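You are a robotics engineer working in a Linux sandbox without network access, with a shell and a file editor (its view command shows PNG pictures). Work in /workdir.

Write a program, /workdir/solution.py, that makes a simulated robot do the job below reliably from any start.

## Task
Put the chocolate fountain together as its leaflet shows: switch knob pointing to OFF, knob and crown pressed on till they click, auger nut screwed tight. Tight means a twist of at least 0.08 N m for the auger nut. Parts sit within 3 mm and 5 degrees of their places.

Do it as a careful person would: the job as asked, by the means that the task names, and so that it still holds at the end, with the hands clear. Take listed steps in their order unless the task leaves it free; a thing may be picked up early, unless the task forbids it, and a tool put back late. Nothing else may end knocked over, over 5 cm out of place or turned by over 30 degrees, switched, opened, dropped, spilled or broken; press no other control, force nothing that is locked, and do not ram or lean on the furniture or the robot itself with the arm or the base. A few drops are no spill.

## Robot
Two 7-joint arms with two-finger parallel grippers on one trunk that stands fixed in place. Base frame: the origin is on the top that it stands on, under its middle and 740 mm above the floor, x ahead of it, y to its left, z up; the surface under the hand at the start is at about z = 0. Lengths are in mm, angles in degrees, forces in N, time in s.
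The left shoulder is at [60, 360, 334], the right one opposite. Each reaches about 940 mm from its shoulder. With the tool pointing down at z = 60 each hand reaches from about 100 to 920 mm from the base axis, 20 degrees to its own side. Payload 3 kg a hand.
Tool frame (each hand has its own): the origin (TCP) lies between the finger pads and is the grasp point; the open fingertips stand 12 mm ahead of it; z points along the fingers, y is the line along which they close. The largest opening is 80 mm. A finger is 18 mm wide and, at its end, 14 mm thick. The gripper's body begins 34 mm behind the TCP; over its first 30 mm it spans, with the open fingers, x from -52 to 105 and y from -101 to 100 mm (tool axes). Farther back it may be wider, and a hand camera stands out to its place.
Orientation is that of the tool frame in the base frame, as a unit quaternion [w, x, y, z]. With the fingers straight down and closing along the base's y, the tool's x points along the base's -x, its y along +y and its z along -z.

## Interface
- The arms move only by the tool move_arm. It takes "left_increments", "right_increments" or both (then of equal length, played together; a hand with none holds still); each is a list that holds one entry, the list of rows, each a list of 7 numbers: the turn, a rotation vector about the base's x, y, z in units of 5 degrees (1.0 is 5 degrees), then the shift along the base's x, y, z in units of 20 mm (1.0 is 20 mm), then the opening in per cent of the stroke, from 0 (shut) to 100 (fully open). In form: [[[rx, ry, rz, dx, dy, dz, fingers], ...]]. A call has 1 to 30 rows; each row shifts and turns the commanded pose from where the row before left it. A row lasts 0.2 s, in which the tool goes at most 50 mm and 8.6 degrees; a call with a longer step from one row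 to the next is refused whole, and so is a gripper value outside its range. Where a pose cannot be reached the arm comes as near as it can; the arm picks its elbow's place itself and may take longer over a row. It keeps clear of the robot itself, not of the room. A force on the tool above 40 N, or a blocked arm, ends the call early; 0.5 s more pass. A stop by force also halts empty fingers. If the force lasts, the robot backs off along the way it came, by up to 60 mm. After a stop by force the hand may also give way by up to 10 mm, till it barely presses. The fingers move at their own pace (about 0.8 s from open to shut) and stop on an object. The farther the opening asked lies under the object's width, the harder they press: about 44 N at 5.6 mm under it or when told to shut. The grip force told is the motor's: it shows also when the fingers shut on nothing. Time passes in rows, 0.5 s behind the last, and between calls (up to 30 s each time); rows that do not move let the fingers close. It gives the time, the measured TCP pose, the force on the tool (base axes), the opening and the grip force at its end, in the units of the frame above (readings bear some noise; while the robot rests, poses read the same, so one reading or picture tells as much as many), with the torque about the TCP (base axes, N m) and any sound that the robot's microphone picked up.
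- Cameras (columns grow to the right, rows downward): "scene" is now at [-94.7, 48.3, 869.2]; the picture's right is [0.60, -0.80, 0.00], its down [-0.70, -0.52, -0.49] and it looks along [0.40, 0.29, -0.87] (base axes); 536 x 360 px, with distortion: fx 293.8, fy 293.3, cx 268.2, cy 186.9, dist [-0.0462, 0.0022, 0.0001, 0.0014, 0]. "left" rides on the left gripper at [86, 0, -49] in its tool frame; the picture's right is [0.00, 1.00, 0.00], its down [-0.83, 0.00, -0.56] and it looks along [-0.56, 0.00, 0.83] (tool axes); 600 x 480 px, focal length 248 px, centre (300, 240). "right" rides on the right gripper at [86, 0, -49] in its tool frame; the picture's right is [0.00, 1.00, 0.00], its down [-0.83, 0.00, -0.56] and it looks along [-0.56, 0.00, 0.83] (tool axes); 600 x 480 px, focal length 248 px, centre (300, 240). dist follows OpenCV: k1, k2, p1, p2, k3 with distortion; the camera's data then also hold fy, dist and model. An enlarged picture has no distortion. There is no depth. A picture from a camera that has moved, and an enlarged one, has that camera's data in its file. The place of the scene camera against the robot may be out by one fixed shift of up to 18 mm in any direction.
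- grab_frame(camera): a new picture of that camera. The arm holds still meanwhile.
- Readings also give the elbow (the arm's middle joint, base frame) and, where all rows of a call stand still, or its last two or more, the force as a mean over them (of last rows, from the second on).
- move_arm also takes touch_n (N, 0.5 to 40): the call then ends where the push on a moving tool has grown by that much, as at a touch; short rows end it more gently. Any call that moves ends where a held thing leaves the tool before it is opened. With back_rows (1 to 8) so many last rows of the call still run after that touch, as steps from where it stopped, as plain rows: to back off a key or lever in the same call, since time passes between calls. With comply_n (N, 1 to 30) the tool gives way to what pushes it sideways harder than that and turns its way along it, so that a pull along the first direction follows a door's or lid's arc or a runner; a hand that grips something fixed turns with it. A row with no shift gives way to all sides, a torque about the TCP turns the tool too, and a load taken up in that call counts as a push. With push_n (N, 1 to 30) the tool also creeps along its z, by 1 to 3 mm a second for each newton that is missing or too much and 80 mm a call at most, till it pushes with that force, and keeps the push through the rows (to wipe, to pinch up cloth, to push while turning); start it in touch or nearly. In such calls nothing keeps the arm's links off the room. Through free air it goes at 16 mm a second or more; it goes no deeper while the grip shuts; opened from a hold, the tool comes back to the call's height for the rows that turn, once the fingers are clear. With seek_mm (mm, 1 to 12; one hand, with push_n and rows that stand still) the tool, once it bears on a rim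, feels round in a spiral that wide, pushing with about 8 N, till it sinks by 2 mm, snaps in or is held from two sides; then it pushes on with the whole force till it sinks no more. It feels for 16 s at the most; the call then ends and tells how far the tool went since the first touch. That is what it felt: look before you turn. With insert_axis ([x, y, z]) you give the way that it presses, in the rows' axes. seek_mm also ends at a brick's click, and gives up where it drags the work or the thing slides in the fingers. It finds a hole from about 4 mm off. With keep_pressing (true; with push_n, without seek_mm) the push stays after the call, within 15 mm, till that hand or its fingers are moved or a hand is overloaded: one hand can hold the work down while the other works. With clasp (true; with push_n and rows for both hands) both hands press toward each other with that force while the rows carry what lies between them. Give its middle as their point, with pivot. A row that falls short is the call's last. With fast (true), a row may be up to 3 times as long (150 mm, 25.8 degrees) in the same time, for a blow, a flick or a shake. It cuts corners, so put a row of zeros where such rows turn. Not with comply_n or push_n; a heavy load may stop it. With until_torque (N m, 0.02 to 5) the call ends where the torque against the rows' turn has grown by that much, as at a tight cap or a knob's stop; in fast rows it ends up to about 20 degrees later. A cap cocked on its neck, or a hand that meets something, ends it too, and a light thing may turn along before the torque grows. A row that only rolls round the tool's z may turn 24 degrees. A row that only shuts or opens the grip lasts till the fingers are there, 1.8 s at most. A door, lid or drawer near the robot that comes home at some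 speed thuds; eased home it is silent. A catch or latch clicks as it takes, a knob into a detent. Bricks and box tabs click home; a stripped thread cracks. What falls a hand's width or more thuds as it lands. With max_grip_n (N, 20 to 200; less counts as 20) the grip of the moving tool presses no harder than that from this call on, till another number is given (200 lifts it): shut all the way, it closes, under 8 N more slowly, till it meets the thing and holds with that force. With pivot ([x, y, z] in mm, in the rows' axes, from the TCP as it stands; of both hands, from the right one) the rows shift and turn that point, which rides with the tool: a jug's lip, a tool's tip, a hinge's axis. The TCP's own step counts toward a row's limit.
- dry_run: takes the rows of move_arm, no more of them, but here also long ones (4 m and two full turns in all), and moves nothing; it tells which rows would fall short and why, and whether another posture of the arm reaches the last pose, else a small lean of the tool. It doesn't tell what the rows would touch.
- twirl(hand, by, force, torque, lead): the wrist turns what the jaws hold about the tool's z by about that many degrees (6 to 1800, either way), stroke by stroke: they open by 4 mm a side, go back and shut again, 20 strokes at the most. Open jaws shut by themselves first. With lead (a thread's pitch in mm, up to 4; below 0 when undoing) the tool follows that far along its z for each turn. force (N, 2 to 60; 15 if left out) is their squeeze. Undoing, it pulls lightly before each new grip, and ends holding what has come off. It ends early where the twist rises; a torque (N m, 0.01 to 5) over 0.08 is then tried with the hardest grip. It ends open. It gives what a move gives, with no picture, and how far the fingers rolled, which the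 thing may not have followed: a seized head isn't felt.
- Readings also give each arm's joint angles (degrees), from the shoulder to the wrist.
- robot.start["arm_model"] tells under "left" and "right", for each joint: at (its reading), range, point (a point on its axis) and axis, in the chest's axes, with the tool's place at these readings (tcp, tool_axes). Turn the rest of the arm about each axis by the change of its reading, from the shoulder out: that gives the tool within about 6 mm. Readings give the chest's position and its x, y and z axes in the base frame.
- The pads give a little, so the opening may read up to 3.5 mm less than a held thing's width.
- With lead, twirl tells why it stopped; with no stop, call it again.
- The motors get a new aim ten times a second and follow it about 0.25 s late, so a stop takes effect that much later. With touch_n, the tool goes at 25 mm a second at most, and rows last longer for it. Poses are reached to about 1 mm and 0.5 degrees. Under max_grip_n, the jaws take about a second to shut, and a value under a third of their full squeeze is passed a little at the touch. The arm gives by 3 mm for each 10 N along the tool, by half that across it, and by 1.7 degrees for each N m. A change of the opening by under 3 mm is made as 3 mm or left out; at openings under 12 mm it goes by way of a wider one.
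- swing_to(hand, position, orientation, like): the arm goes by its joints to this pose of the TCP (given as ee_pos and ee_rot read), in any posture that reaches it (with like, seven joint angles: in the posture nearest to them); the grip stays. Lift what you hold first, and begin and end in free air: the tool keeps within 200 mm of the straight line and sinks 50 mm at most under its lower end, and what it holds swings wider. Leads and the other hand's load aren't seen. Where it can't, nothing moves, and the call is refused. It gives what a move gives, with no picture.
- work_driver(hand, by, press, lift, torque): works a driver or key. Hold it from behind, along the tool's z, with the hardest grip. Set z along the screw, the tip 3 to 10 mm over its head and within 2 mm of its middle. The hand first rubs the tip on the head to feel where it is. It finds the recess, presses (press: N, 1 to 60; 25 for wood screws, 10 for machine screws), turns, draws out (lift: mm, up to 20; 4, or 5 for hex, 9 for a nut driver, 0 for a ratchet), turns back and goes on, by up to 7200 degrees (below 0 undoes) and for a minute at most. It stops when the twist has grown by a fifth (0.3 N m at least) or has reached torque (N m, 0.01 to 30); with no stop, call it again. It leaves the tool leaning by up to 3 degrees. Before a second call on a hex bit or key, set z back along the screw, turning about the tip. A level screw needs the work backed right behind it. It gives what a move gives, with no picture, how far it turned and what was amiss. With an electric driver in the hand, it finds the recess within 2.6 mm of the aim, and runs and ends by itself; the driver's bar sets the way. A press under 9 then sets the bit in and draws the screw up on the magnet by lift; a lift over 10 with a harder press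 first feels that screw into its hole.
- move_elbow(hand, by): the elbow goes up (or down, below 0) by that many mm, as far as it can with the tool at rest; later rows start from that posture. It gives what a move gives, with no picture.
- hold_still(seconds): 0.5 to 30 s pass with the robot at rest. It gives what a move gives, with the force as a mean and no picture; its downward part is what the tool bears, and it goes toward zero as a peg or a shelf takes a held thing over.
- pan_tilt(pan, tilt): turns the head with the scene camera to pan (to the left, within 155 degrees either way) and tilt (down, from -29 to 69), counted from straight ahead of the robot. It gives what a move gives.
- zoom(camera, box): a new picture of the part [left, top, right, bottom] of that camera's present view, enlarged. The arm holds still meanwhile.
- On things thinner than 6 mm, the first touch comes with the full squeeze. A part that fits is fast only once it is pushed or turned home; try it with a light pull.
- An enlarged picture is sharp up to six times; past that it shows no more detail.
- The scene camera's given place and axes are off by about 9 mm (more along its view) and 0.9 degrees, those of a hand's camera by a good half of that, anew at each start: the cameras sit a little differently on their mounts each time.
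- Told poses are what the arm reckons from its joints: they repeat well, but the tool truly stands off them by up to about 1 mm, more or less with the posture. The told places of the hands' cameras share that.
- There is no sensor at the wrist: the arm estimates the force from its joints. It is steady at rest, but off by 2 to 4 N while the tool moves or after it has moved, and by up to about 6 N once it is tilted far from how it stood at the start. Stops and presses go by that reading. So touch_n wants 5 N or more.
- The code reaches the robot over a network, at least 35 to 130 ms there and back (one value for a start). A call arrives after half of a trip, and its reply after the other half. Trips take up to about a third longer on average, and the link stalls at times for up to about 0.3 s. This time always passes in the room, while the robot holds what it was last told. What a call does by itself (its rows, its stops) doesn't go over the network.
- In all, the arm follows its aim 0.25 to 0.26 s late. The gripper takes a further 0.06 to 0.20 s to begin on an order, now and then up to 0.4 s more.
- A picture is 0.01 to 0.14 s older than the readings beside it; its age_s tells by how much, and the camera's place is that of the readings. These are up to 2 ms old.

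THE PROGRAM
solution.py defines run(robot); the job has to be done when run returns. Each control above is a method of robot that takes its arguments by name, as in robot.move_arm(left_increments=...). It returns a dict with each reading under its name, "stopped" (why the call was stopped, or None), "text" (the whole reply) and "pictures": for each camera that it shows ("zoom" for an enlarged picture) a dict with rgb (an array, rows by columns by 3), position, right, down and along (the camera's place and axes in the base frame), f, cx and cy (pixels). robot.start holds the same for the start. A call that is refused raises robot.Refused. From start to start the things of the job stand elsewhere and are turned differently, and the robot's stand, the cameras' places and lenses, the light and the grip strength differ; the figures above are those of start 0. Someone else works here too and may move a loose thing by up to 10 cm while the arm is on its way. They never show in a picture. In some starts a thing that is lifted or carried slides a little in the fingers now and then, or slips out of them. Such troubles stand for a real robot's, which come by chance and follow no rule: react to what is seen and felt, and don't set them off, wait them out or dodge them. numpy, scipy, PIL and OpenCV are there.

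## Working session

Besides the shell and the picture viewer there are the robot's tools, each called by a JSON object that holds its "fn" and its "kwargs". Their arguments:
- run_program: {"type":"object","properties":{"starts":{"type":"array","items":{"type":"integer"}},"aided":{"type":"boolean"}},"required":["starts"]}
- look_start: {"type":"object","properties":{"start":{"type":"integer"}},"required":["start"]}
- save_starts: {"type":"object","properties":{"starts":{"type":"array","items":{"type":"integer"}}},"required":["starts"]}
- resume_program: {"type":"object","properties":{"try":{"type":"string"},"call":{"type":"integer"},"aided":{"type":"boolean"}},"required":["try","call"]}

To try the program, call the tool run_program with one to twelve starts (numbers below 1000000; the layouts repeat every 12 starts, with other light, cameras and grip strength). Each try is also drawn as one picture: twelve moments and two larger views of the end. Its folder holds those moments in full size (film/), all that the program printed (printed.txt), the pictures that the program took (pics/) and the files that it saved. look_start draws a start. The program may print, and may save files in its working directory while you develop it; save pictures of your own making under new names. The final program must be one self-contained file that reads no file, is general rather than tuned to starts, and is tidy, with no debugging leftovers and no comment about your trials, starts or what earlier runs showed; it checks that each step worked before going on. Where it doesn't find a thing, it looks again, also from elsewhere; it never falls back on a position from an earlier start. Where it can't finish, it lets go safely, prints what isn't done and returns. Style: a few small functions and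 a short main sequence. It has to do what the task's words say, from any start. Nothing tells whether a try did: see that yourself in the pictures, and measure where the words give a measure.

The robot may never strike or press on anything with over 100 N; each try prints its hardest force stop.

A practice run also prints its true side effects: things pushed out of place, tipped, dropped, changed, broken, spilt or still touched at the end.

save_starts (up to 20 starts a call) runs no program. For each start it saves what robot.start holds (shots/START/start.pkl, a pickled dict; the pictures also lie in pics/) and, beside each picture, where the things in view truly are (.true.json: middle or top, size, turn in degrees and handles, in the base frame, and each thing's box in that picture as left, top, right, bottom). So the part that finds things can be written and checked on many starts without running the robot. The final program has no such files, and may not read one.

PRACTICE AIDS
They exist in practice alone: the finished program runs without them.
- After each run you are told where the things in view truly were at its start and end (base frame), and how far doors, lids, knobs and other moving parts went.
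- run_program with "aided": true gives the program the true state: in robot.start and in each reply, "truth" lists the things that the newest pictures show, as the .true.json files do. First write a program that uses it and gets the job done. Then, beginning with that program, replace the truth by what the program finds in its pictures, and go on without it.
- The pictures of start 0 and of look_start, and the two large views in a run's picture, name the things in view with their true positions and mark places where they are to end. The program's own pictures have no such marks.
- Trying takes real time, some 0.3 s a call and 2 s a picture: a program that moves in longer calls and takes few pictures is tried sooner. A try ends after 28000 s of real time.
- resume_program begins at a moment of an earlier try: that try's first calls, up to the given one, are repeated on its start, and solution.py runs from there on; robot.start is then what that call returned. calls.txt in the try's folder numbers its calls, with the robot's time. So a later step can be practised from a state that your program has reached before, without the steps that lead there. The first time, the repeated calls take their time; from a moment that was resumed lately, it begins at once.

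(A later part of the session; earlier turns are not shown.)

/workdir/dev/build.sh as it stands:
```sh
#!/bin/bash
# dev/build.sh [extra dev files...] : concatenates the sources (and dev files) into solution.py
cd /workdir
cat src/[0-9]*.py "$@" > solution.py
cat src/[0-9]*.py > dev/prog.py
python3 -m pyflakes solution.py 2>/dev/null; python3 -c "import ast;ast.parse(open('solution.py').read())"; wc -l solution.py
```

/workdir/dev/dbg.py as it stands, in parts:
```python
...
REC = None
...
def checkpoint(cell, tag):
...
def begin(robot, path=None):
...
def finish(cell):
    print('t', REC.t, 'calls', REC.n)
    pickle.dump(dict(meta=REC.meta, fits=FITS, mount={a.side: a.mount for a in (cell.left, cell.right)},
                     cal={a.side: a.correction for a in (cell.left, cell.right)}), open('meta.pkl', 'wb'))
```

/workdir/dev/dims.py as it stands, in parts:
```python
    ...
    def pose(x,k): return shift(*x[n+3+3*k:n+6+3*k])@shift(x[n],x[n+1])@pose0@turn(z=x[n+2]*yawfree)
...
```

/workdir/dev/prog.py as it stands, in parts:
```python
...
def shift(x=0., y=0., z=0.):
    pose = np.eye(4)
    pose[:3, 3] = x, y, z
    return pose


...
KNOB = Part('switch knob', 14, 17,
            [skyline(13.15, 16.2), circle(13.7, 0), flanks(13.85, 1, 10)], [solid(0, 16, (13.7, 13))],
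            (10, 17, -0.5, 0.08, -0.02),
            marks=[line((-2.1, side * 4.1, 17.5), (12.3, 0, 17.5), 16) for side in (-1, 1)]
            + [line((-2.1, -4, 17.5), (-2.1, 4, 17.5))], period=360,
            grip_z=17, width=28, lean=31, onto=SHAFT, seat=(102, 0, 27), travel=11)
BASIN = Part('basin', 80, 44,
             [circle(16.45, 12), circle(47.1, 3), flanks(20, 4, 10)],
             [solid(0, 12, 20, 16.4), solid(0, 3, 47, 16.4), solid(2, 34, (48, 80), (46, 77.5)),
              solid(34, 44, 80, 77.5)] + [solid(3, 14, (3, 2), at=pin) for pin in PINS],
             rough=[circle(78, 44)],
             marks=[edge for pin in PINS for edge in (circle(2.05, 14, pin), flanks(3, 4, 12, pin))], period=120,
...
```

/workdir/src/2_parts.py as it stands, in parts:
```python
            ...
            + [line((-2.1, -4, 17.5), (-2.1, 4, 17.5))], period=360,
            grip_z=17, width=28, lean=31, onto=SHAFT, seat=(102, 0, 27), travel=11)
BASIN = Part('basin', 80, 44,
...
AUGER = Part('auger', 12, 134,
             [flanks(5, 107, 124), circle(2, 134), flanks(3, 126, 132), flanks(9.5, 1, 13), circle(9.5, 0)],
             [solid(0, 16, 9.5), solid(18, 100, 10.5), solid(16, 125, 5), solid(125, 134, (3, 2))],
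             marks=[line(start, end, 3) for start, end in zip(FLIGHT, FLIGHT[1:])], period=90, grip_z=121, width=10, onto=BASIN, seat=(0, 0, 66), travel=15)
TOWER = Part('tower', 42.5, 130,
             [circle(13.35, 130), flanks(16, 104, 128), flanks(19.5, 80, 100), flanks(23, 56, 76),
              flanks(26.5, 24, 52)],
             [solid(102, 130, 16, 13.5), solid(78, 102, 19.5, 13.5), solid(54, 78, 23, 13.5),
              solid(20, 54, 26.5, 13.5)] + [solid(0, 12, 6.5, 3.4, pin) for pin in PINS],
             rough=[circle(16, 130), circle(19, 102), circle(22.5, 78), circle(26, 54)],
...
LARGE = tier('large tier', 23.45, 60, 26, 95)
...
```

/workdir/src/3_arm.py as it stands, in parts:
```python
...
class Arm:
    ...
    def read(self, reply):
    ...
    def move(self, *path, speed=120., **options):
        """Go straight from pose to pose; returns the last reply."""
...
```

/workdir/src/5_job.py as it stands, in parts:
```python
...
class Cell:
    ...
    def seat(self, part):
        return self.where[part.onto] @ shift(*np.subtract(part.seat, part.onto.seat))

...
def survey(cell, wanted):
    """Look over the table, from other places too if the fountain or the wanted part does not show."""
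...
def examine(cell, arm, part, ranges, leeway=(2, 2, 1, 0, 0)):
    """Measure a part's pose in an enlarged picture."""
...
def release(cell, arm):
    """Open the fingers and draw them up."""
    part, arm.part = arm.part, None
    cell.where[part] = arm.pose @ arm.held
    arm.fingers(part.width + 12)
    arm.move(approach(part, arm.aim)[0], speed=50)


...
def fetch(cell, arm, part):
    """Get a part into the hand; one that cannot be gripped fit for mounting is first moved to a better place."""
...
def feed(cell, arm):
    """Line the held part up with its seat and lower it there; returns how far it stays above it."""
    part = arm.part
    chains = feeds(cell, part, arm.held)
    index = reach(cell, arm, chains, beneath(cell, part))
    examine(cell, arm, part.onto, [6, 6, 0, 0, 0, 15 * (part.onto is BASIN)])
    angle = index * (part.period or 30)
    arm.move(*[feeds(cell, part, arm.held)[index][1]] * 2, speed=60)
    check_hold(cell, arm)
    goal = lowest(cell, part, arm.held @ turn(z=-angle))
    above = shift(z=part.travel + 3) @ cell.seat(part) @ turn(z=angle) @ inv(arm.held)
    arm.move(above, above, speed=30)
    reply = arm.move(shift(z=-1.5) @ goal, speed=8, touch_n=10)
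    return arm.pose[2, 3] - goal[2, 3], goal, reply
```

{"fn": "resume_program", "kwargs": {"try": "024_start0", "call": 34, "aided": true}}

```text
start 0: the program ran to its end; ended at 126 s after 41 calls; force stops 0; side effects: cf knob is still touched; picture: runs/025_start0/film.png
truly, at the start (base frame, mm): fountain base middle [334.0, 467.0, 40.0], turned -92.0 degrees; steel basin middle [385.0, 690.0, 22.0], turned -65.0 degrees; auger middle [199.0, 650.0, 79.0], turned -86.0 degrees; tower middle [236.0, 808.0, 65.0], turned -31.0 degrees; large tier middle [400.0, 310.0, 13.0], turned -90.0 degrees; medium tier middle [217.0, 311.0, 13.0], turned -100.0 degrees; small tier middle [310.0, 195.0, 12.0], turned -90.0 degrees; switch knob middle [110.0, 253.0, 9.0], turned -20.0 degrees; crown middle [402.0, 175.0, 9.0], turned -70.0 degrees; auger nut middle [175.0, 554.0, 12.0], turned -99.0 degrees; pump leaflet middle [589.0, 140.0, 133.0], turned -90.0 degrees; thumb nut middle [309.0, -76.0, 123.0], turned -90.0 degrees; thumb nut middle [265.0, 1.0, 123.0], turned -90.0 degrees; clamp ring middle [265.0, -39.0, 116.0], turned -90.0 degrees; pump housing middle [265.0, -67.0, 97.0], turned -90.0 degrees; thumb nut middle [221.0, -76.0, 123.0], turned -90.0 degrees
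truly, at the end (base frame, mm): fountain base middle [334.0, 467.0, 40.0], turned -92.0 degrees; steel basin middle [385.0, 690.0, 22.0], turned -65.0 degrees; auger middle [199.0, 650.0, 79.0], turned -86.0 degrees; tower middle [236.0, 808.0, 65.0], turned -31.0 degrees; large tier middle [400.0, 310.0, 13.0], turned -90.0 degrees; medium tier middle [217.0, 311.0, 13.0], turned -100.0 degrees; small tier middle [310.0, 195.0, 12.0], turned -90.0 degrees; switch knob middle [260.0, 469.0, 36.0], turned -92.0 degrees; crown middle [402.0, 175.0, 9.0], turned -70.0 degrees; auger nut middle [175.0, 554.0, 12.0], turned -99.0 degrees; drying stand middle [199.0, 650.0, 12.0], turned -106.0 degrees; fountain leaflet middle [589.0, 570.0, 133.0], turned -90.0 degrees; thumb nut middle [309.0, -76.0, 123.0], turned -90.0 degrees; scrap tray middle [255.0, 100.0, 11.0], turned -90.0 degrees; thumb nut middle [221.0, -76.0, 123.0], turned -90.0 degrees; clamp ring middle [265.0, -39.0, 116.0], turned -90.0 degrees
04] [0.41 0.08 0.26] share 0.86 (0.1s)
[53] t=91.1 move_arm stopped=stopped in row 5 (left hand): TOUCH z=[99.0, 780.9, 22.5] F=[-0.3, 1.0, 1.6] {}
[59] t=105.2 reach [ 99. 777.  56.] lean 31 q [-132.   30.   27.  157.  -41.  -23. -206.] plan-q [ 6. -1. -7. -2. -9. -2.  9.] err 0.6/0.3 (7.1s)
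[60] t=105.2 fit#4 switch knob at [100.61 778.28  -0.47] yaw 60.1 tilt 0.0 moved [ 0.61  0.28 -0.47] [0.   0.   0.11] share 0.96 (0.3s)
[62] t=107.2 reach [100. 778.  56.] lean 31 q [-131.   30.   25.  157.  -43.  -24. -203.] plan-q [ 4. -1. -5. -1. -6. -1.  6.] err 0.7/0.1 (1.5s)
[63] t=107.2 fit#5 switch knob at [100.62 778.36  -0.56] yaw 60.1 tilt 0.0 moved [ 0.01  0.07 -0.09] [ 0.    0.   -0.06] share 0.96 (0.3s)
[68] t=113.3 fit#6 switch knob HELD at [101.15 777.84  36.43] yaw 59.9 tilt 0.5 moved [-0.79 -1.08  0.08] [-0.5   0.06 -0.22] share 0.99 (0.1s)
=== checkpoint knob_held after call 68 t=113.3
[70] t=119.9 reach [282. 462.  94.] lean 31 q [-92. -42.  95. 164.  38.  54. -58.] plan-q [ 67.  38. -86.   1. -59.  -7.  44.] err 0.5/0.1 (8.4s)
[71] t=119.9 fit#7 switch shaft at [260.47 468.77  25.97] yaw 178.1 tilt 0.0 moved [-0.52  0.38 -0.03] [0. 0. 0.] share 0.84 (0.1s)
[73] t=121.5 fit#8 switch knob HELD at [260.71 468.98  50.72] yaw 178.3 tilt 0.2 moved [-0.1  -0.01  0.28] [-0.12 -0.17  0.08] share 0.97 (0.1s)
[75] t=125.9 move_arm stopped=stopped in row 10 (left hand): TOUCH z=[261.1, 468.9, 45.9] F=[-0.1, -0.8, 3.4] {}
short -0.12200150526016529 [-0.1 -0.8  3.4] t: 125.9
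left_ee_pos: [261.1, 468.9, 45.9]
left_ee_rot: [-0.268, 0.14, 0.952, 0.036]
left_wrist_force: [-0.1, -0.8, 3.4]
left_torque: [0.08, -0.06, -0.09]
left_finger_gap: 26.2
left_grip_force: 44.7
left_joint angles: [-106.2, -39.9, 111.9, 165.1, 44.1, 42.9, -60.5]
left_elbow: [197.0, 163.9, 556.9]
right_ee_pos: [399.7, -259.9, 399.9]
right_ee_rot: [0.001, 0.001, 1.0, 0.001]
right_wrist_force: [-0.5, -0.1, 0.2]
right_torque: [-0.05, -0.34, 0.17]
right_finger_gap: 80.0
right_grip_force: 0.1
right_joint angles: [25.3, -37.6, -7.3, 143.6, -4.6, 73.8, 20.9]
right_elbow: [-50.8, -424.0, 634.0]
left joints allow a turn about the tool's z of: [190.0, -200.0]
chest position: [0.0, -0.1, 333.9]
chest axes: [[1.0, 0.0, 0.0], [0.0, 1.0, 0.0], [0.0, 0.0, 1.0]]
head pan, tilt: [36.5, 60.5]
stopped in row 10 (left hand): the force on the tool changed by as much as was asked; the commanded pose now lies on the row's line, as far along as the tool got
=== checkpoint knob_fed after call 75 t=125.9
t 125.9 calls 75
```

```bash
cd /workdir; cat > dev/x6.py <<'E'


def run(robot):
    cell = begin(robot, '/workdir/runs/025_start0/ck_knob_fed.pkl')
    try:
        arm = cell.left
        for k in range(6):
            reply = arm.move(shift(z=-2) @ arm.aim, speed=5)
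            print(arm.pose[:3, 3], arm.aim[:3, 3], arm.force, [l for l in reply['text'].split('\n') if 'left' not in l and 'right' not in l and 'chest' not in l and 'head' not in l], REC.T['switch knob']['foot_top_z'])
            if arm.force[2] > 28: break
        arm.move(shift(z=(arm.force[2] - 3) / 3.3) @ arm.aim, speed=10)
        print(arm.force)
        release(cell, arm)
        examine(cell, arm, KNOB, [4, 4, 6, 0, 0, 20], (2, 2, 3, 1, 1))
        cell.mounted.append(KNOB)
        survey(cell, BASIN)
        checkpoint(cell, 'knob')
        fetch(cell, arm, BASIN)
        checkpoint(cell, 'basin_held')
        short, goal, reply = feed(cell, arm)
        print('short', short, arm.force)
        checkpoint(cell, 'basin_fed')
    except Exception:
        traceback.print_exc()
    finish(cell)
E
dev/build.sh dev/dbg.py dev/x6.py
```

```text
1016 solution.py
```

{"fn": "resume_program", "kwargs": {"try": "025_start0", "call": 75, "aided": true}}

```text
start 0: the program ran to its end; ended at 180 s after 36 calls; force stops 1, the hardest at 40 N; side effects: cf basin is still touched; picture: runs/026_start0/film.png
truly, at the start (base frame, mm): fountain base middle [334.0, 467.0, 40.0], turned -92.0 degrees; steel basin middle [385.0, 690.0, 22.0], turned -65.0 degrees; auger middle [199.0, 650.0, 79.0], turned -86.0 degrees; tower middle [236.0, 808.0, 65.0], turned -31.0 degrees; large tier middle [400.0, 310.0, 13.0], turned -90.0 degrees; medium tier middle [217.0, 311.0, 13.0], turned -100.0 degrees; small tier middle [310.0, 195.0, 12.0], turned -90.0 degrees; switch knob middle [110.0, 253.0, 9.0], turned -20.0 degrees; crown middle [402.0, 175.0, 9.0], turned -70.0 degrees; auger nut middle [175.0, 554.0, 12.0], turned -99.0 degrees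; pump leaflet middle [589.0, 140.0, 133.0], turned -90.0 degrees; thumb nut middle [309.0, -76.0, 123.0], turned -90.0 degrees; thumb nut middle [265.0, 1.0, 123.0], turned -90.0 degrees; clamp ring middle [265.0, -39.0, 116.0], turned -90.0 degrees; pump housing middle [265.0, -67.0, 97.0], turned -90.0 degrees; thumb nut middle [221.0, -76.0, 123.0], turned -90.0 degrees
truly, at the end (base frame, mm): fountain base middle [334.0, 467.0, 40.0], turned -92.0 degrees; steel basin middle [362.0, 466.0, 74.0], turned -91.0 degrees; auger middle [199.0, 650.0, 79.0], turned -86.0 degrees; tower middle [236.0, 808.0, 65.0], turned -31.0 degrees; large tier middle [400.0, 310.0, 13.0], turned -90.0 degrees; medium tier middle [217.0, 311.0, 13.0], turned -100.0 degrees; small tier middle [310.0, 195.0, 12.0], turned -90.0 degrees; switch knob middle [260.0, 469.0, 35.0], turned -92.0 degrees; crown middle [402.0, 175.0, 9.0], turned -70.0 degrees; auger nut middle [175.0, 554.0, 12.0], turned -99.0 degrees; fountain leaflet middle [589.0, 570.0, 133.0], turned -90.0 degrees; drying stand middle [199.0, 650.0, 12.0], turned -106.0 degrees; thumb nut middle [309.0, -76.0, 123.0], turned -90.0 degrees; thumb nut middle [221.0, -76.0, 123.0], turned -90.0 degrees; clamp ring middle [265.0, -39.0, 116.0], turned -90.0 degrees; scrap tray middle [255.0, 100.0, 11.0], turned -90.0 degrees
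[260.9 468.8  45.8] [261.1 468.9  43.9] [-1.6 -1.7 10.9] ['t: 126.9'] [27.0, 44.0]
[77] t=127.8 move_arm stopped=None z=[260.9, 468.5, 44.4] F=[-2.8, -3.4, 14.8] {'heard': 'snap'}
[260.9 468.5  44.4] [261.1 468.9  41.9] [-2.8 -3.4 14.8] ['t: 127.8', 'heard: snap'] [26.0, 43.0]
[260.9 468.5  44.4] [261.1 468.9  39.9] [-3.5 -3.6 24.2] ['t: 128.8'] [26.0, 43.0]
[261.  468.5  44.1] [261.1 468.9  37.9] [-4.8 -4.2 32.2] ['t: 129.8'] [26.0, 43.0]
[ 2.3 -2.  -5. ]
[83] t=134.1 fit#0 switch knob at [261.04 468.6   25.21] yaw 178.2 tilt 1.3 moved [ 0.34  0.04 -0.54] [-0.16 -1.3  -0.12] share 0.96 (0.2s)
=== checkpoint knob after call 92 t=144.1
[95] t=155.1 reach [384. 689.  80.] lean 0 q [-80.  18.  30. 143. -24.  23.  -3.] plan-q [ 34.  -3. -30.   1.  24.  -2. -18.] err 1.1/0.2 (1.9s)
[96] t=155.1 fit#10 basin at [386.01 689.71  -0.41] yaw -155.2 tilt 0.0 moved [ 0.58  0.5  -0.41] [ 0.   0.  -0.2] share 0.96 (0.7s)
[98] t=158.1 reach [385. 690.  80.] lean 0 q [-80.  18.  30. 143. -24.  23.  -3.] plan-q [ 34.  -3. -30.   1.  24.  -2. -18.] err 0.8/0.4 (1.8s)
[99] t=158.1 fit#11 basin at [386.15 689.69  -0.58] yaw -155.2 tilt 0.0 moved [ 0.14 -0.02 -0.17] [0. 0. 0.] share 0.96 (0.5s)
[104] t=166.9 fit#12 basin HELD at [385.25 689.24  63.98] yaw -155.0 tilt 0.0 moved [-0.12 -0.03  0.67] [ 0.03 -0.28 -0.06] share 0.91 (0.2s)
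=== checkpoint basin_held after call 104 t=166.9
[106] t=170.5 reach [454. 462. 133.] lean 1 q [-66.  -1.  52. 155.   1.  26. -16.] plan-q [ 49.   0. -49.  -0.  -1.  -0.   0.] err 1.0/0.6 (4.6s)
[107] t=170.5 fit#13 base at [362.8  465.69  -0.43] yaw 178.1 tilt 0.0 moved [-0.05  0.59 -0.43] [0. 0. 0.] share 0.93 (0.1s)
[109] t=173.1 fit#14 basin HELD at [362.79 465.68  92.53] yaw 178.6 tilt 0.3 moved [ 0.01 -0.   -0.02] [-0.04  0.01 -0.03] share 0.95 (0.2s)
[111] t=179.5 move_arm stopped=stopped in row 21 (left hand): the force on the tool passed its limit at 40 N (the readings are from after the stop) z=[362.7, 465.4, 67.2] F=[-0.9, 0.0, -0.2] {}
short -0.22027862168934575 [-0.9  0.  -0.2]
=== checkpoint basin_fed after call 111 t=179.5
t 179.5 calls 111
```

```bash
cd /workdir
python3 - <<'E'
p='/workdir/src/5_job.py'; s=open(p).read()
s=s.replace("""    reply = arm.move(shift(z=-1.5) @ goal, speed=8, touch_n=10)
    return""","""    reply = arm.move(shift(z=2) @ goal, speed=12, touch_n=8)
    if not reply['stopped']:
        reply = arm.move(shift(z=-1.5) @ goal, speed=3, touch_n=6)
    return""")
open(p,'w').write(s)
p='/workdir/src/2_parts.py'; s=open(p).read()
s=s.replace("seat=(102, 0, 27), travel=11","seat=(102, 0, 26), travel=12")
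open(p,'w').write(s)
E
cat > dev/x6.py <<'E'


def tell(part):
    t = REC.T[{'base': 'fountain base', 'basin': 'steel basin'}.get(part.name, part.name)]
    print('TRUE', part.name, t['centre'], t['foot_top_z'], 'yaw', t['yaw'], 'tilt', t['tilt'])


def done(cell, arm, part):
    release(cell, arm)
    cell.mounted.append(part)
    try:
        cell.where[part][2, 3] = min(cell.where[part][2, 3], part.seat[2] + 1)
        examine(cell, arm, part, [3, 3, 8, 0, 0, 10], (2, 2, 3, 1, 1))
    finally:
        tell(part)
    checkpoint(cell, part.name.split()[0] + '_done')


def run(robot):
    cell = begin(robot, '/workdir/runs/026_start0/ck_basin_fed.pkl')
    try:
        arm = cell.left
        done(cell, arm, BASIN)
        for part in (AUGER, TOWER, LARGE):
            survey(cell, part)
            fetch(cell, arm, part)
            checkpoint(cell, part.name.split()[0] + '_held')
            short, goal, reply = feed(cell, arm)
            print('short', short, arm.force)
            if short > 3:
                break
            done(cell, arm, part)
    except Exception:
        traceback.print_exc()
    finish(cell)
E
dev/build.sh dev/dbg.py dev/x6.py
```

```text
1028 solution.py
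```

{"fn": "resume_program", "kwargs": {"try": "026_start0", "call": 111, "aided": true}}

```text
start 0: the program ran to its end; ended at 180 s after 3 calls; force stops 0; side effects: none; picture: runs/027_start0/film.png
truly, at the start (base frame, mm): fountain base middle [334.0, 467.0, 40.0], turned -92.0 degrees; steel basin middle [385.0, 690.0, 22.0], turned -65.0 degrees; auger middle [199.0, 650.0, 79.0], turned -86.0 degrees; tower middle [236.0, 808.0, 65.0], turned -31.0 degrees; large tier middle [400.0, 310.0, 13.0], turned -90.0 degrees; medium tier middle [217.0, 311.0, 13.0], turned -100.0 degrees; small tier middle [310.0, 195.0, 12.0], turned -90.0 degrees; switch knob middle [110.0, 253.0, 9.0], turned -20.0 degrees; crown middle [402.0, 175.0, 9.0], turned -70.0 degrees; auger nut middle [175.0, 554.0, 12.0], turned -99.0 degrees; pump leaflet middle [589.0, 140.0, 133.0], turned -90.0 degrees; thumb nut middle [309.0, -76.0, 123.0], turned -90.0 degrees; thumb nut middle [265.0, 1.0, 123.0], turned -90.0 degrees; clamp ring middle [265.0, -39.0, 116.0], turned -90.0 degrees; pump housing middle [265.0, -67.0, 97.0], turned -90.0 degrees; thumb nut middle [221.0, -76.0, 123.0], turned -90.0 degrees
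truly, at the end (base frame, mm): fountain base middle [332.0, 467.0, 40.0], turned -92.0 degrees; steel basin middle [437.0, 463.0, 63.0], turned -67.0 degrees; auger middle [199.0, 650.0, 79.0], turned -86.0 degrees; large tier middle [400.0, 310.0, 13.0], turned -90.0 degrees; medium tier middle [217.0, 311.0, 13.0], turned -100.0 degrees; small tier middle [310.0, 195.0, 12.0], turned -90.0 degrees; switch knob middle [257.0, 469.0, 35.0], turned -92.0 degrees; crown middle [402.0, 175.0, 9.0], turned -70.0 degrees; auger nut middle [175.0, 554.0, 12.0], turned -99.0 degrees; fountain leaflet middle [591.0, 570.0, 133.0], turned -90.0 degrees; drying stand middle [199.0, 650.0, 12.0], turned -106.0 degrees; thumb nut middle [309.0, -76.0, 123.0], turned -90.0 degrees; thumb nut middle [221.0, -76.0, 123.0], turned -90.0 degrees; clamp ring middle [265.0, -39.0, 116.0], turned -90.0 degrees; pump leaflet middle [589.0, 140.0, 133.0], turned -90.0 degrees; pump housing middle [265.0, -67.0, 97.0], turned -90.0 degrees
[114] t=180.3 fit#0 basin at [357.87 467.62  53.48] yaw -172.4 tilt 0.8 moved [-4.62  2.19  2.13] [-0.6   0.06  9.19] share 0.26 (0.4s)
TRUE basin [437.0, 463.0, 63.0] [-3.0, 129.0] yaw -67.0 tilt 25
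Traceback (most recent call last):
  File "solution.py", line 1016, in run
    done(cell, arm, BASIN)
    ~~~~^^^^^^^^^^^^^^^^^^
  File "solution.py", line 1006, in done
    examine(cell, arm, part, [3, 3, 8, 0, 0, 10], (2, 2, 3, 1, 1))
    ~~~~~~~^^^^^^^^^^^^^^^^^^^^^^^^^^^^^^^^^^^^^^^^^^^^^^^^^^^^^^^
  File "solution.py", line 684, in examine
    raise Stuck(f'the {part.name} is not where it was expected')
<run_path>.Stuck: the basin is not where it was expected
t 180.3 calls 114
```

```bash
cd /workdir; cut -c1-230 runs/027_start0/printed.txt | head -40
```

```text
[114] t=180.3 fit#0 basin at [357.87 467.62  53.48] yaw -172.4 tilt 0.8 moved [-4.62  2.19  2.13] [-0.6   0.06  9.19] share 0.26 (0.4s)
TRUE basin [437.0, 463.0, 63.0] [-3.0, 129.0] yaw -67.0 tilt 25
Traceback (most recent call last):
  File "solution.py", line 1016, in run
    done(cell, arm, BASIN)
    ~~~~^^^^^^^^^^^^^^^^^^
  File "solution.py", line 1006, in done
    examine(cell, arm, part, [3, 3, 8, 0, 0, 10], (2, 2, 3, 1, 1))
    ~~~~~~~^^^^^^^^^^^^^^^^^^^^^^^^^^^^^^^^^^^^^^^^^^^^^^^^^^^^^^^
  File "solution.py", line 684, in examine
    raise Stuck(f'the {part.name} is not where it was expected')
<run_path>.Stuck: the basin is not where it was expected
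t 180.3 calls 114
```

```bash
cd /workdir; tail -8 runs/026_start0/calls.txt; echo; tail -8 runs/027_start0/calls.txt; ls runs/027_start0/pics runs/027_start0/film
```

```text
104 167.0 s zoom
105 167.7 s dry_run
106 170.5 s move_arm
107 170.5 s zoom
108 173.1 s move_arm
109 173.2 s zoom
110 174.6 s move_arm
111 179.5 s move_arm

107 170.5 s zoom
108 172.6 s move_arm
109 172.7 s zoom
110 174.1 s move_arm
111 176.7 s move_arm
112 178.3 s move_arm
113 180.3 s move_arm
114 180.3 s zoom
runs/027_start0/film:
00_123s.png
01_130s.png
02_130s.png
03_139s.png
04_139s.png
05_152s.png
06_152s.png
07_163s.png
08_163s.png
09_173s.png
10_173s.png
11_180s.png

runs/027_start0/pics:
141_zoom.json
141_zoom.png
```

View /workdir/runs/027_start0/film.png

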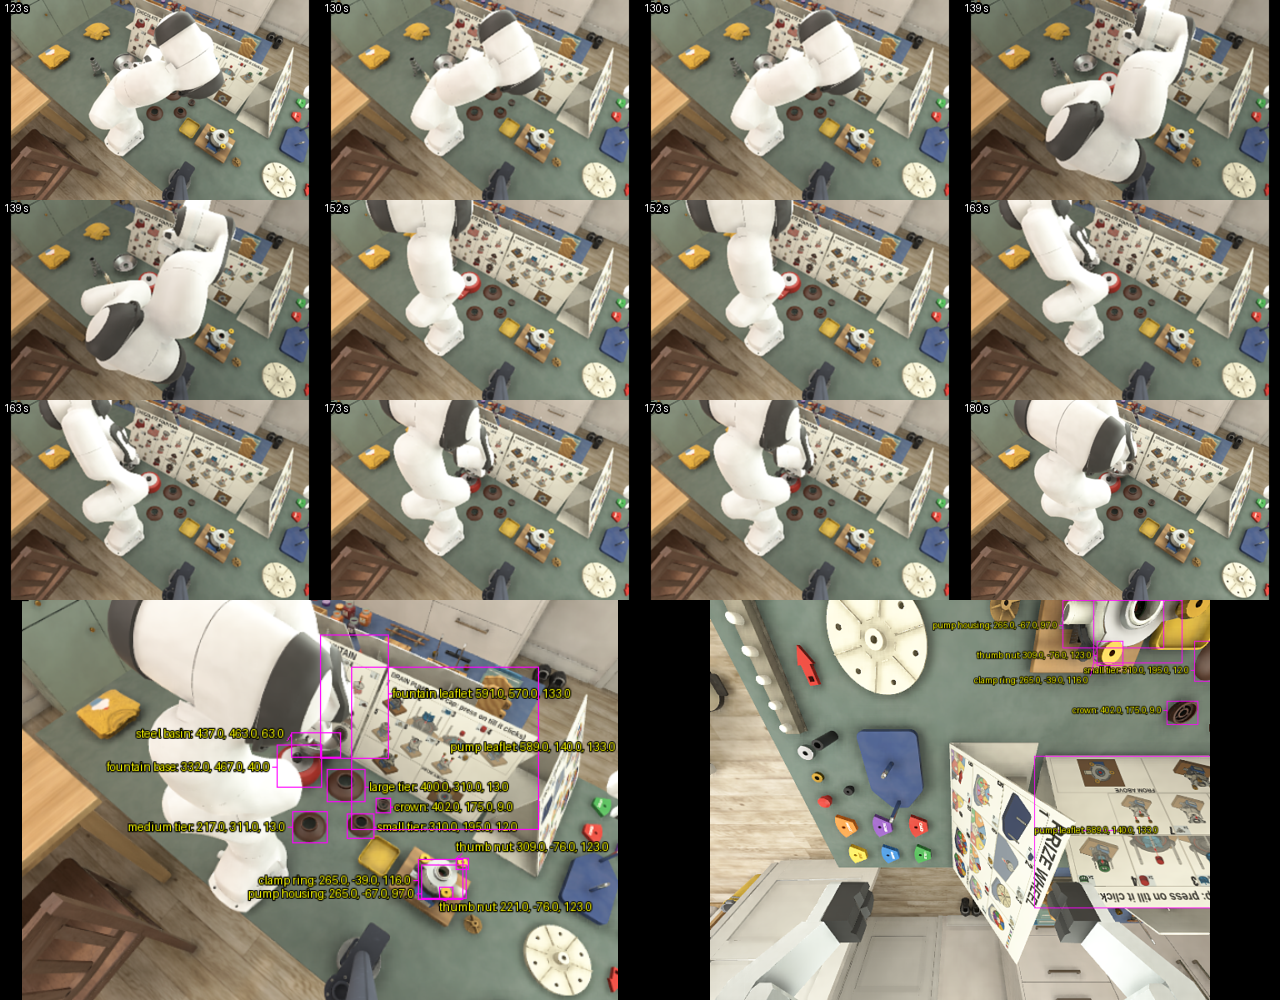

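```bash
cd /workdir; python3 - <<'E'
p='/workdir/dev/x6.py'; s=open(p).read()
s=s.replace("ck_basin_fed.pkl","ck_basin_held.pkl").replace("        done(cell, arm, BASIN)\n","        print(feed(cell, arm)[0])\n        done(cell, arm, BASIN)\n")
open(p,'w').write(s)
E
dev/build.sh dev/dbg.py dev/x6.py
```

```text
1029 solution.py
```

{"fn": "resume_program", "kwargs": {"try": "026_start0", "call": 104, "aided": true}}

```text
start 0: the program ran to its end; ended at 318 s after 98 calls; force stops 1, the hardest at 40 N; side effects: cf large is still touched; picture: runs/028_start0/film.png
truly, at the start (base frame, mm): fountain base middle [334.0, 467.0, 40.0], turned -92.0 degrees; steel basin middle [385.0, 690.0, 22.0], turned -65.0 degrees; auger middle [199.0, 650.0, 79.0], turned -86.0 degrees; tower middle [236.0, 808.0, 65.0], turned -31.0 degrees; large tier middle [400.0, 310.0, 13.0], turned -90.0 degrees; medium tier middle [217.0, 311.0, 13.0], turned -100.0 degrees; small tier middle [310.0, 195.0, 12.0], turned -90.0 degrees; switch knob middle [110.0, 253.0, 9.0], turned -20.0 degrees; crown middle [402.0, 175.0, 9.0], turned -70.0 degrees; auger nut middle [175.0, 554.0, 12.0], turned -99.0 degrees; pump leaflet middle [589.0, 140.0, 133.0], turned -90.0 degrees; thumb nut middle [309.0, -76.0, 123.0], turned -90.0 degrees; thumb nut middle [265.0, 1.0, 123.0], turned -90.0 degrees; clamp ring middle [265.0, -39.0, 116.0], turned -90.0 degrees; pump housing middle [265.0, -67.0, 97.0], turned -90.0 degrees; thumb nut middle [221.0, -76.0, 123.0], turned -90.0 degrees
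truly, at the end (base frame, mm): fountain base middle [334.0, 467.0, 40.0], turned -92.0 degrees; steel basin middle [363.0, 465.0, 74.0], turned -92.0 degrees; auger middle [362.0, 466.0, 133.0], turned -91.0 degrees; tower middle [371.0, 465.0, 120.0], turned -92.0 degrees; large tier middle [385.0, 532.0, 246.0], turned -95.0 degrees; medium tier middle [217.0, 311.0, 13.0], turned -100.0 degrees; small tier middle [310.0, 195.0, 12.0], turned -90.0 degrees; switch knob middle [260.0, 469.0, 35.0], turned -92.0 degrees; crown middle [402.0, 175.0, 9.0], turned -70.0 degrees; auger nut middle [175.0, 554.0, 12.0], turned -99.0 degrees; fountain leaflet middle [589.0, 570.0, 133.0], turned -90.0 degrees; drying stand middle [199.0, 650.0, 12.0], turned -106.0 degrees; thumb nut middle [309.0, -76.0, 123.0], turned -90.0 degrees; thumb nut middle [221.0, -76.0, 123.0], turned -90.0 degrees; clamp ring middle [265.0, -39.0, 116.0], turned -90.0 degrees; pump housing middle [265.0, -67.0, 97.0], turned -90.0 degrees
-66.   4.  -2. 142.   0.  35. -10.] plan-q [-3. -0.  2.  0. -1. -0.  1.] err 0.9/0.6 (1.1s)
[163] t=247.2 fit#26 tower at [232.66 800.9   -0.67] yaw 119.0 tilt 0.0 moved [ 0.03 -0.15 -0.02] [  0.     0.   120.02] share 0.86 (0.5s)
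[168] t=257.8 fit#27 tower HELD at [232.49 800.37  47.56] yaw 118.9 tilt 0.2 moved [-2.02 -0.34 -0.25] [-0.14 -0.16  0.16] share 0.95 (0.2s)
=== checkpoint tower_held after call 168 t=257.8
[170] t=261.6 reach [338. 511. 355.] lean 0 q [-34. -44.   5. 154.   4.  70.  86.] plan-q [ 12.   0. -10.  -0.  -8.   0.   7.] err 0.6/0.2 (4.7s)
[171] t=261.6 fit#28 basin at [362.19 465.32  50.94] yaw 178.1 tilt 0.1 moved [-0.26  0.12 -0.39] [-0.   -0.   -0.01] share 0.94 (0.3s)
[173] t=264.1 fit#29 tower HELD at [363.42 464.72 211.81] yaw 57.9 tilt 0.1 moved [ 0.06 -0.02  0.14] [ 0.1   0.02 -0.06] share 0.84 (0.2s)
[178] t=281.1 move_arm stopped=stopped in row 4 (left hand): TOUCH z=[363.3, 463.5, 172.6] F=[0.7, 0.1, 3.3] {}
short 0.5443086322310364 [0.7 0.1 3.3]
[181] t=284.0 fit#30 tower at [363.27 464.73  54.18] yaw 57.8 tilt 0.0 moved [ 1.07 -0.55 -0.3 ] [-0.03 -0.04  0.01] share 0.94 (0.3s)
TRUE tower [371.0, 465.0, 120.0] [55.0, 185.0] yaw -92.0 tilt 0
=== checkpoint tower_done after call 181 t=284.0
[193] t=305.9 reach [399. 309.  63.] lean 0 q [  2.   7.   5. 165.  -4.   8.  87.] plan-q [ 6. -0. -5. -0.  5.  0. -3.] err 1.2/0.2 (2.8s)
[194] t=305.9 fit#38 large tier at [400.42 309.86  -0.52] yaw 0.0 tilt 0.0 moved [ 0.19  0.4  -0.52] [0. 0. 0.] share 0.82 (0.3s)
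[199] t=312.3 fit#39 large tier HELD at [400.38 310.01  33.59] yaw -0.1 tilt 0.2 moved [0.21 1.36 0.5 ] [0.23 0.06 0.  ] share 0.92 (0.3s)
=== checkpoint large_held after call 199 t=312.3
[201] t=317.4 reach [385. 532. 266.] lean 0 q [-14. -28. -14. 156.  -8.  51.  51.] plan-q [-9.  1.  9. -0.  5. -0. -4.] err 0.6/0.2 (5.2s)
[202] t=317.4 fit#40 tower at [362.75 461.37  55.08] yaw 57.8 tilt 0.0 moved [-1.33 -3.08  0.9 ] [0. 0. 0.] share 0.47 (0.2s)
Traceback (most recent call last):
  File "solution.py", line 1022, in run
    short, goal, reply = feed(cell, arm)
                         ~~~~^^^^^^^^^^^
  File "solution.py", line 848, in feed
    examine(cell, arm, part.onto, [6, 6, 0, 0, 0, 15 * (part.onto is BASIN)])
    ~~~~~~~^^^^^^^^^^^^^^^^^^^^^^^^^^^^^^^^^^^^^^^^^^^^^^^^^^^^^^^^^^^^^^^^^^
  File "solution.py", line 684, in examine
    raise Stuck(f'the {part.name} is not where it was expected')
<run_path>.Stuck: the tower is not where it was expected
t 317.4 calls 202
```

```bash
cd /workdir; cut -c1-230 runs/028_start0/printed.txt | head -40
```

```text
[106] t=170.0 reach [454. 462. 133.] lean 1 q [-63.  -1.  49. 155.   0.  26. -16.] plan-q [ 46.   0. -46.  -0.  -1.  -0.   0.] err 1.0/0.3 (3.1s)
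[107] t=170.0 fit#0 base at [362.54 465.54  -0.48] yaw 178.1 tilt 0.0 moved [-0.31  0.45 -0.48] [0. 0. 0.] share 0.90 (0.1s)
[109] t=172.6 fit#1 basin HELD at [362.21 465.09  92.25] yaw 178.2 tilt 0.3 moved [ 0.01  0.   -0.02] [-0.05  0.02 -0.04] share 0.94 (0.2s)
[112] t=179.0 move_arm stopped=stopped in row 5 (left hand): the force on the tool passed its limit at 40 N (the readings are from after the stop) z=[362.6, 465.5, 67.3] F=[-0.8, 1.4, -1.6] {}
-0.0618341745272204
[115] t=182.0 fit#2 basin at [362.79 465.13  51.52] yaw 178.0 tilt 0.1 moved [ 0.43 -0.4   0.07] [ 0.08 -0.16 -0.18] share 0.98 (0.5s)
TRUE basin [362.0, 465.0, 74.0] [52.0, 96.0] yaw -92.0 tilt 0
=== checkpoint basin_done after call 115 t=182.0
[127] t=202.9 reach [199. 649. 183.] lean 0 q [-70. -25.   8. 169.   6.  35. -53.] plan-q [ 6.  0. -7. -0. -6.  0.  4.] err 0.5/0.4 (1.8s)
[128] t=202.9 fit#11 auger at [199.75 649.36  11.6 ] yaw -87.0 tilt 0.0 moved [ 0.23  0.16 -0.4 ] [  0.     0.   -87.01] share 0.88 (0.6s)
[130] t=205.1 reach [200. 649. 183.] lean 0 q [-71. -25.   8. 169.   6.  35. -50.] plan-q [ 7.  0. -8. -0. -6. -0.  4.] err 0.5/0.2 (1.4s)
[131] t=205.1 fit#12 auger at [199.72 649.4   11.71] yaw -86.4 tilt 0.0 moved [-0.02  0.04  0.11] [0.   0.   0.59] share 0.87 (0.6s)
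[136] t=212.4 fit#13 auger HELD at [199.74 649.66  62.42] yaw -86.6 tilt 0.3 moved [-0.24  0.23  0.3 ] [ 0.14 -0.11  0.09] share 0.82 (0.1s)
=== checkpoint auger_held after call 136 t=212.4
[138] t=215.9 reach [387. 471. 238.] lean 0 q [-50. -33.  34. 161.  23.  50. -23.] plan-q [ 31.   5. -33.   1. -23.  -3.  17.] err 0.2/0.1 (3.3s)
[139] t=215.9 fit#14 basin at [362.67 465.58  51.34] yaw 178.1 tilt 0.1 moved [ 0.19  0.4  -0.19] [0.   0.   0.07] share 0.99 (0.3s)
[141] t=217.7 fit#15 auger HELD at [363.1  465.49  91.89] yaw -92.4 tilt 0.3 moved [-0.09 -0.05 -0.2 ] [-0.08  0.26 -0.44] share 0.82 (0.2s)
[144] t=222.7 move_arm stopped=stopped in row 5 (left hand): TOUCH z=[362.9, 465.4, 186.5] F=[-1.1, 0.5, 2.8] {}
short 0.268846878955344 [-1.1  0.5  2.8]
[147] t=225.3 fit#16 auger at [363.09 465.53  66.08] yaw -92.6 tilt 0.1 moved [ 0.05 -0.37  0.47] [-0.21 -0.05 -0.65] share 0.83 (0.3s)
TRUE auger [362.0, 466.0, 133.0] [66.0, 200.0] yaw -91.0 tilt 0
=== checkpoint auger_done after call 147 t=225.3
[159] t=245.2 reach [233. 801. 167.] lean 0 q [-66.   4.  -2. 142.   0.  35. -10.] plan-q [-3. -0.  2.  0. -1. -1.  1.] err 0.6/0.5 (2.1s)
[160] t=245.2 fit#25 tower at [232.62 801.05  -0.65] yaw -1.0 tilt 0.0 moved [-0.2   0.16 -0.65] [  -0.     -0.   -119.97] share 0.88 (0.6s)
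[162] t=247.2 reach [234. 801. 166.] lean 0 q [-66.   4.  -2. 142.   0.  35. -10.] plan-q [-3. -0.  2.  0. -1. -0.  1.] err 0.9/0.6 (1.1s)
[163] t=247.2 fit#26 tower at [232.66 800.9   -0.67] yaw 119.0 tilt 0.0 moved [ 0.03 -0.15 -0.02] [  0.     0.   120.02] share 0.86 (0.5s)
[168] t=257.8 fit#27 tower HELD at [232.49 800.37  47.56] yaw 118.9 tilt 0.2 moved [-2.02 -0.34 -0.25] [-0.14 -0.16  0.16] share 0.95 (0.2s)
=== checkpoint tower_held after call 168 t=257.8
[170] t=261.6 reach [338. 511. 355.] lean 0 q [-34. -44.   5. 154.   4.  70.  86.] plan-q [ 12.   0. -10.  -0.  -8.   0.   7.] err 0.6/0.2 (4.7s)
[171] t=261.6 fit#28 basin at [362.19 465.32  50.94] yaw 178.1 tilt 0.1 moved [-0.26  0.12 -0.39] [-0.   -0.   -0.01] share 0.94 (0.3s)
[173] t=264.1 fit#29 tower HELD at [363.42 464.72 211.81] yaw 57.9 tilt 0.1 moved [ 0.06 -0.02  0.14] [ 0.1   0.02 -0.06] share 0.84 (0.2s)
[178] t=281.1 move_arm stopped=stopped in row 4 (left hand): TOUCH z=[363.3, 463.5, 172.6] F=[0.7, 0.1, 3.3] {}
short 0.5443086322310364 [0.7 0.1 3.3]
[181] t=284.0 fit#30 tower at [363.27 464.73  54.18] yaw 57.8 tilt 0.0 moved [ 1.07 -0.55 -0.3 ] [-0.03 -0.04  0.01] share 0.94 (0.3s)
TRUE tower [371.0, 465.0, 120.0] [55.0, 185.0] yaw -92.0 tilt 0
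=== checkpoint tower_done after call 181 t=284.0
[193] t=305.9 reach [399. 309.  63.] lean 0 q [  2.   7.   5. 165.  -4.   8.  87.] plan-q [ 6. -0. -5. -0.  5.  0. -3.] err 1.2/0.2 (2.8s)
[194] t=305.9 fit#38 large tier at [400.42 309.86  -0.52] yaw 0.0 tilt 0.0 moved [ 0.19  0.4  -0.52] [0. 0. 0.] share 0.82 (0.3s)
[199] t=312.3 fit#39 large tier HELD at [400.38 310.01  33.59] yaw -0.1 tilt 0.2 moved [0.21 1.36 0.5 ] [0.23 0.06 0.  ] share 0.92 (0.3s)
=== checkpoint large_held after call 199 t=312.3
```

```bash
cd /workdir/dev; python3 show.py 028_start0 a.png 2 1 40 39 30 28 2>&1 | tail -3; cat show.py
```

```text
"""python3 dev/show.py RUN out.png cols scale fit#... : overlays of fits"""
from off import *
BY = {p.name: p for p in vars(P).values() if isinstance(p, P.Part)}
def getfit(run, i):
    M = pickle.load(open(run + '/meta.pkl', 'rb')); f = M['fits'][i]; m = load(run)[f['k']]
    v = view(m); v.camera = f['camera']; v.tool = f['tool']
    return v, BY[f['part']], f, {BY[k]: x for k, x in f['scene'].items()}
if __name__ == '__main__':
    run = glob.glob('/workdir/runs/' + sys.argv[1] + '*')[0]; ims = []
    for a in sys.argv[5:]:
        v, part, f, scene = getfit(run, int(a.rstrip('r')))
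        ims.append(draw(v, [] if a.endswith('r') else [(part, f['out'], [*part.edges, *part.marks])], scene, float(sys.argv[4])))
    sheet(ims, '/workdir/v/' + sys.argv[2], int(sys.argv[3]))
```

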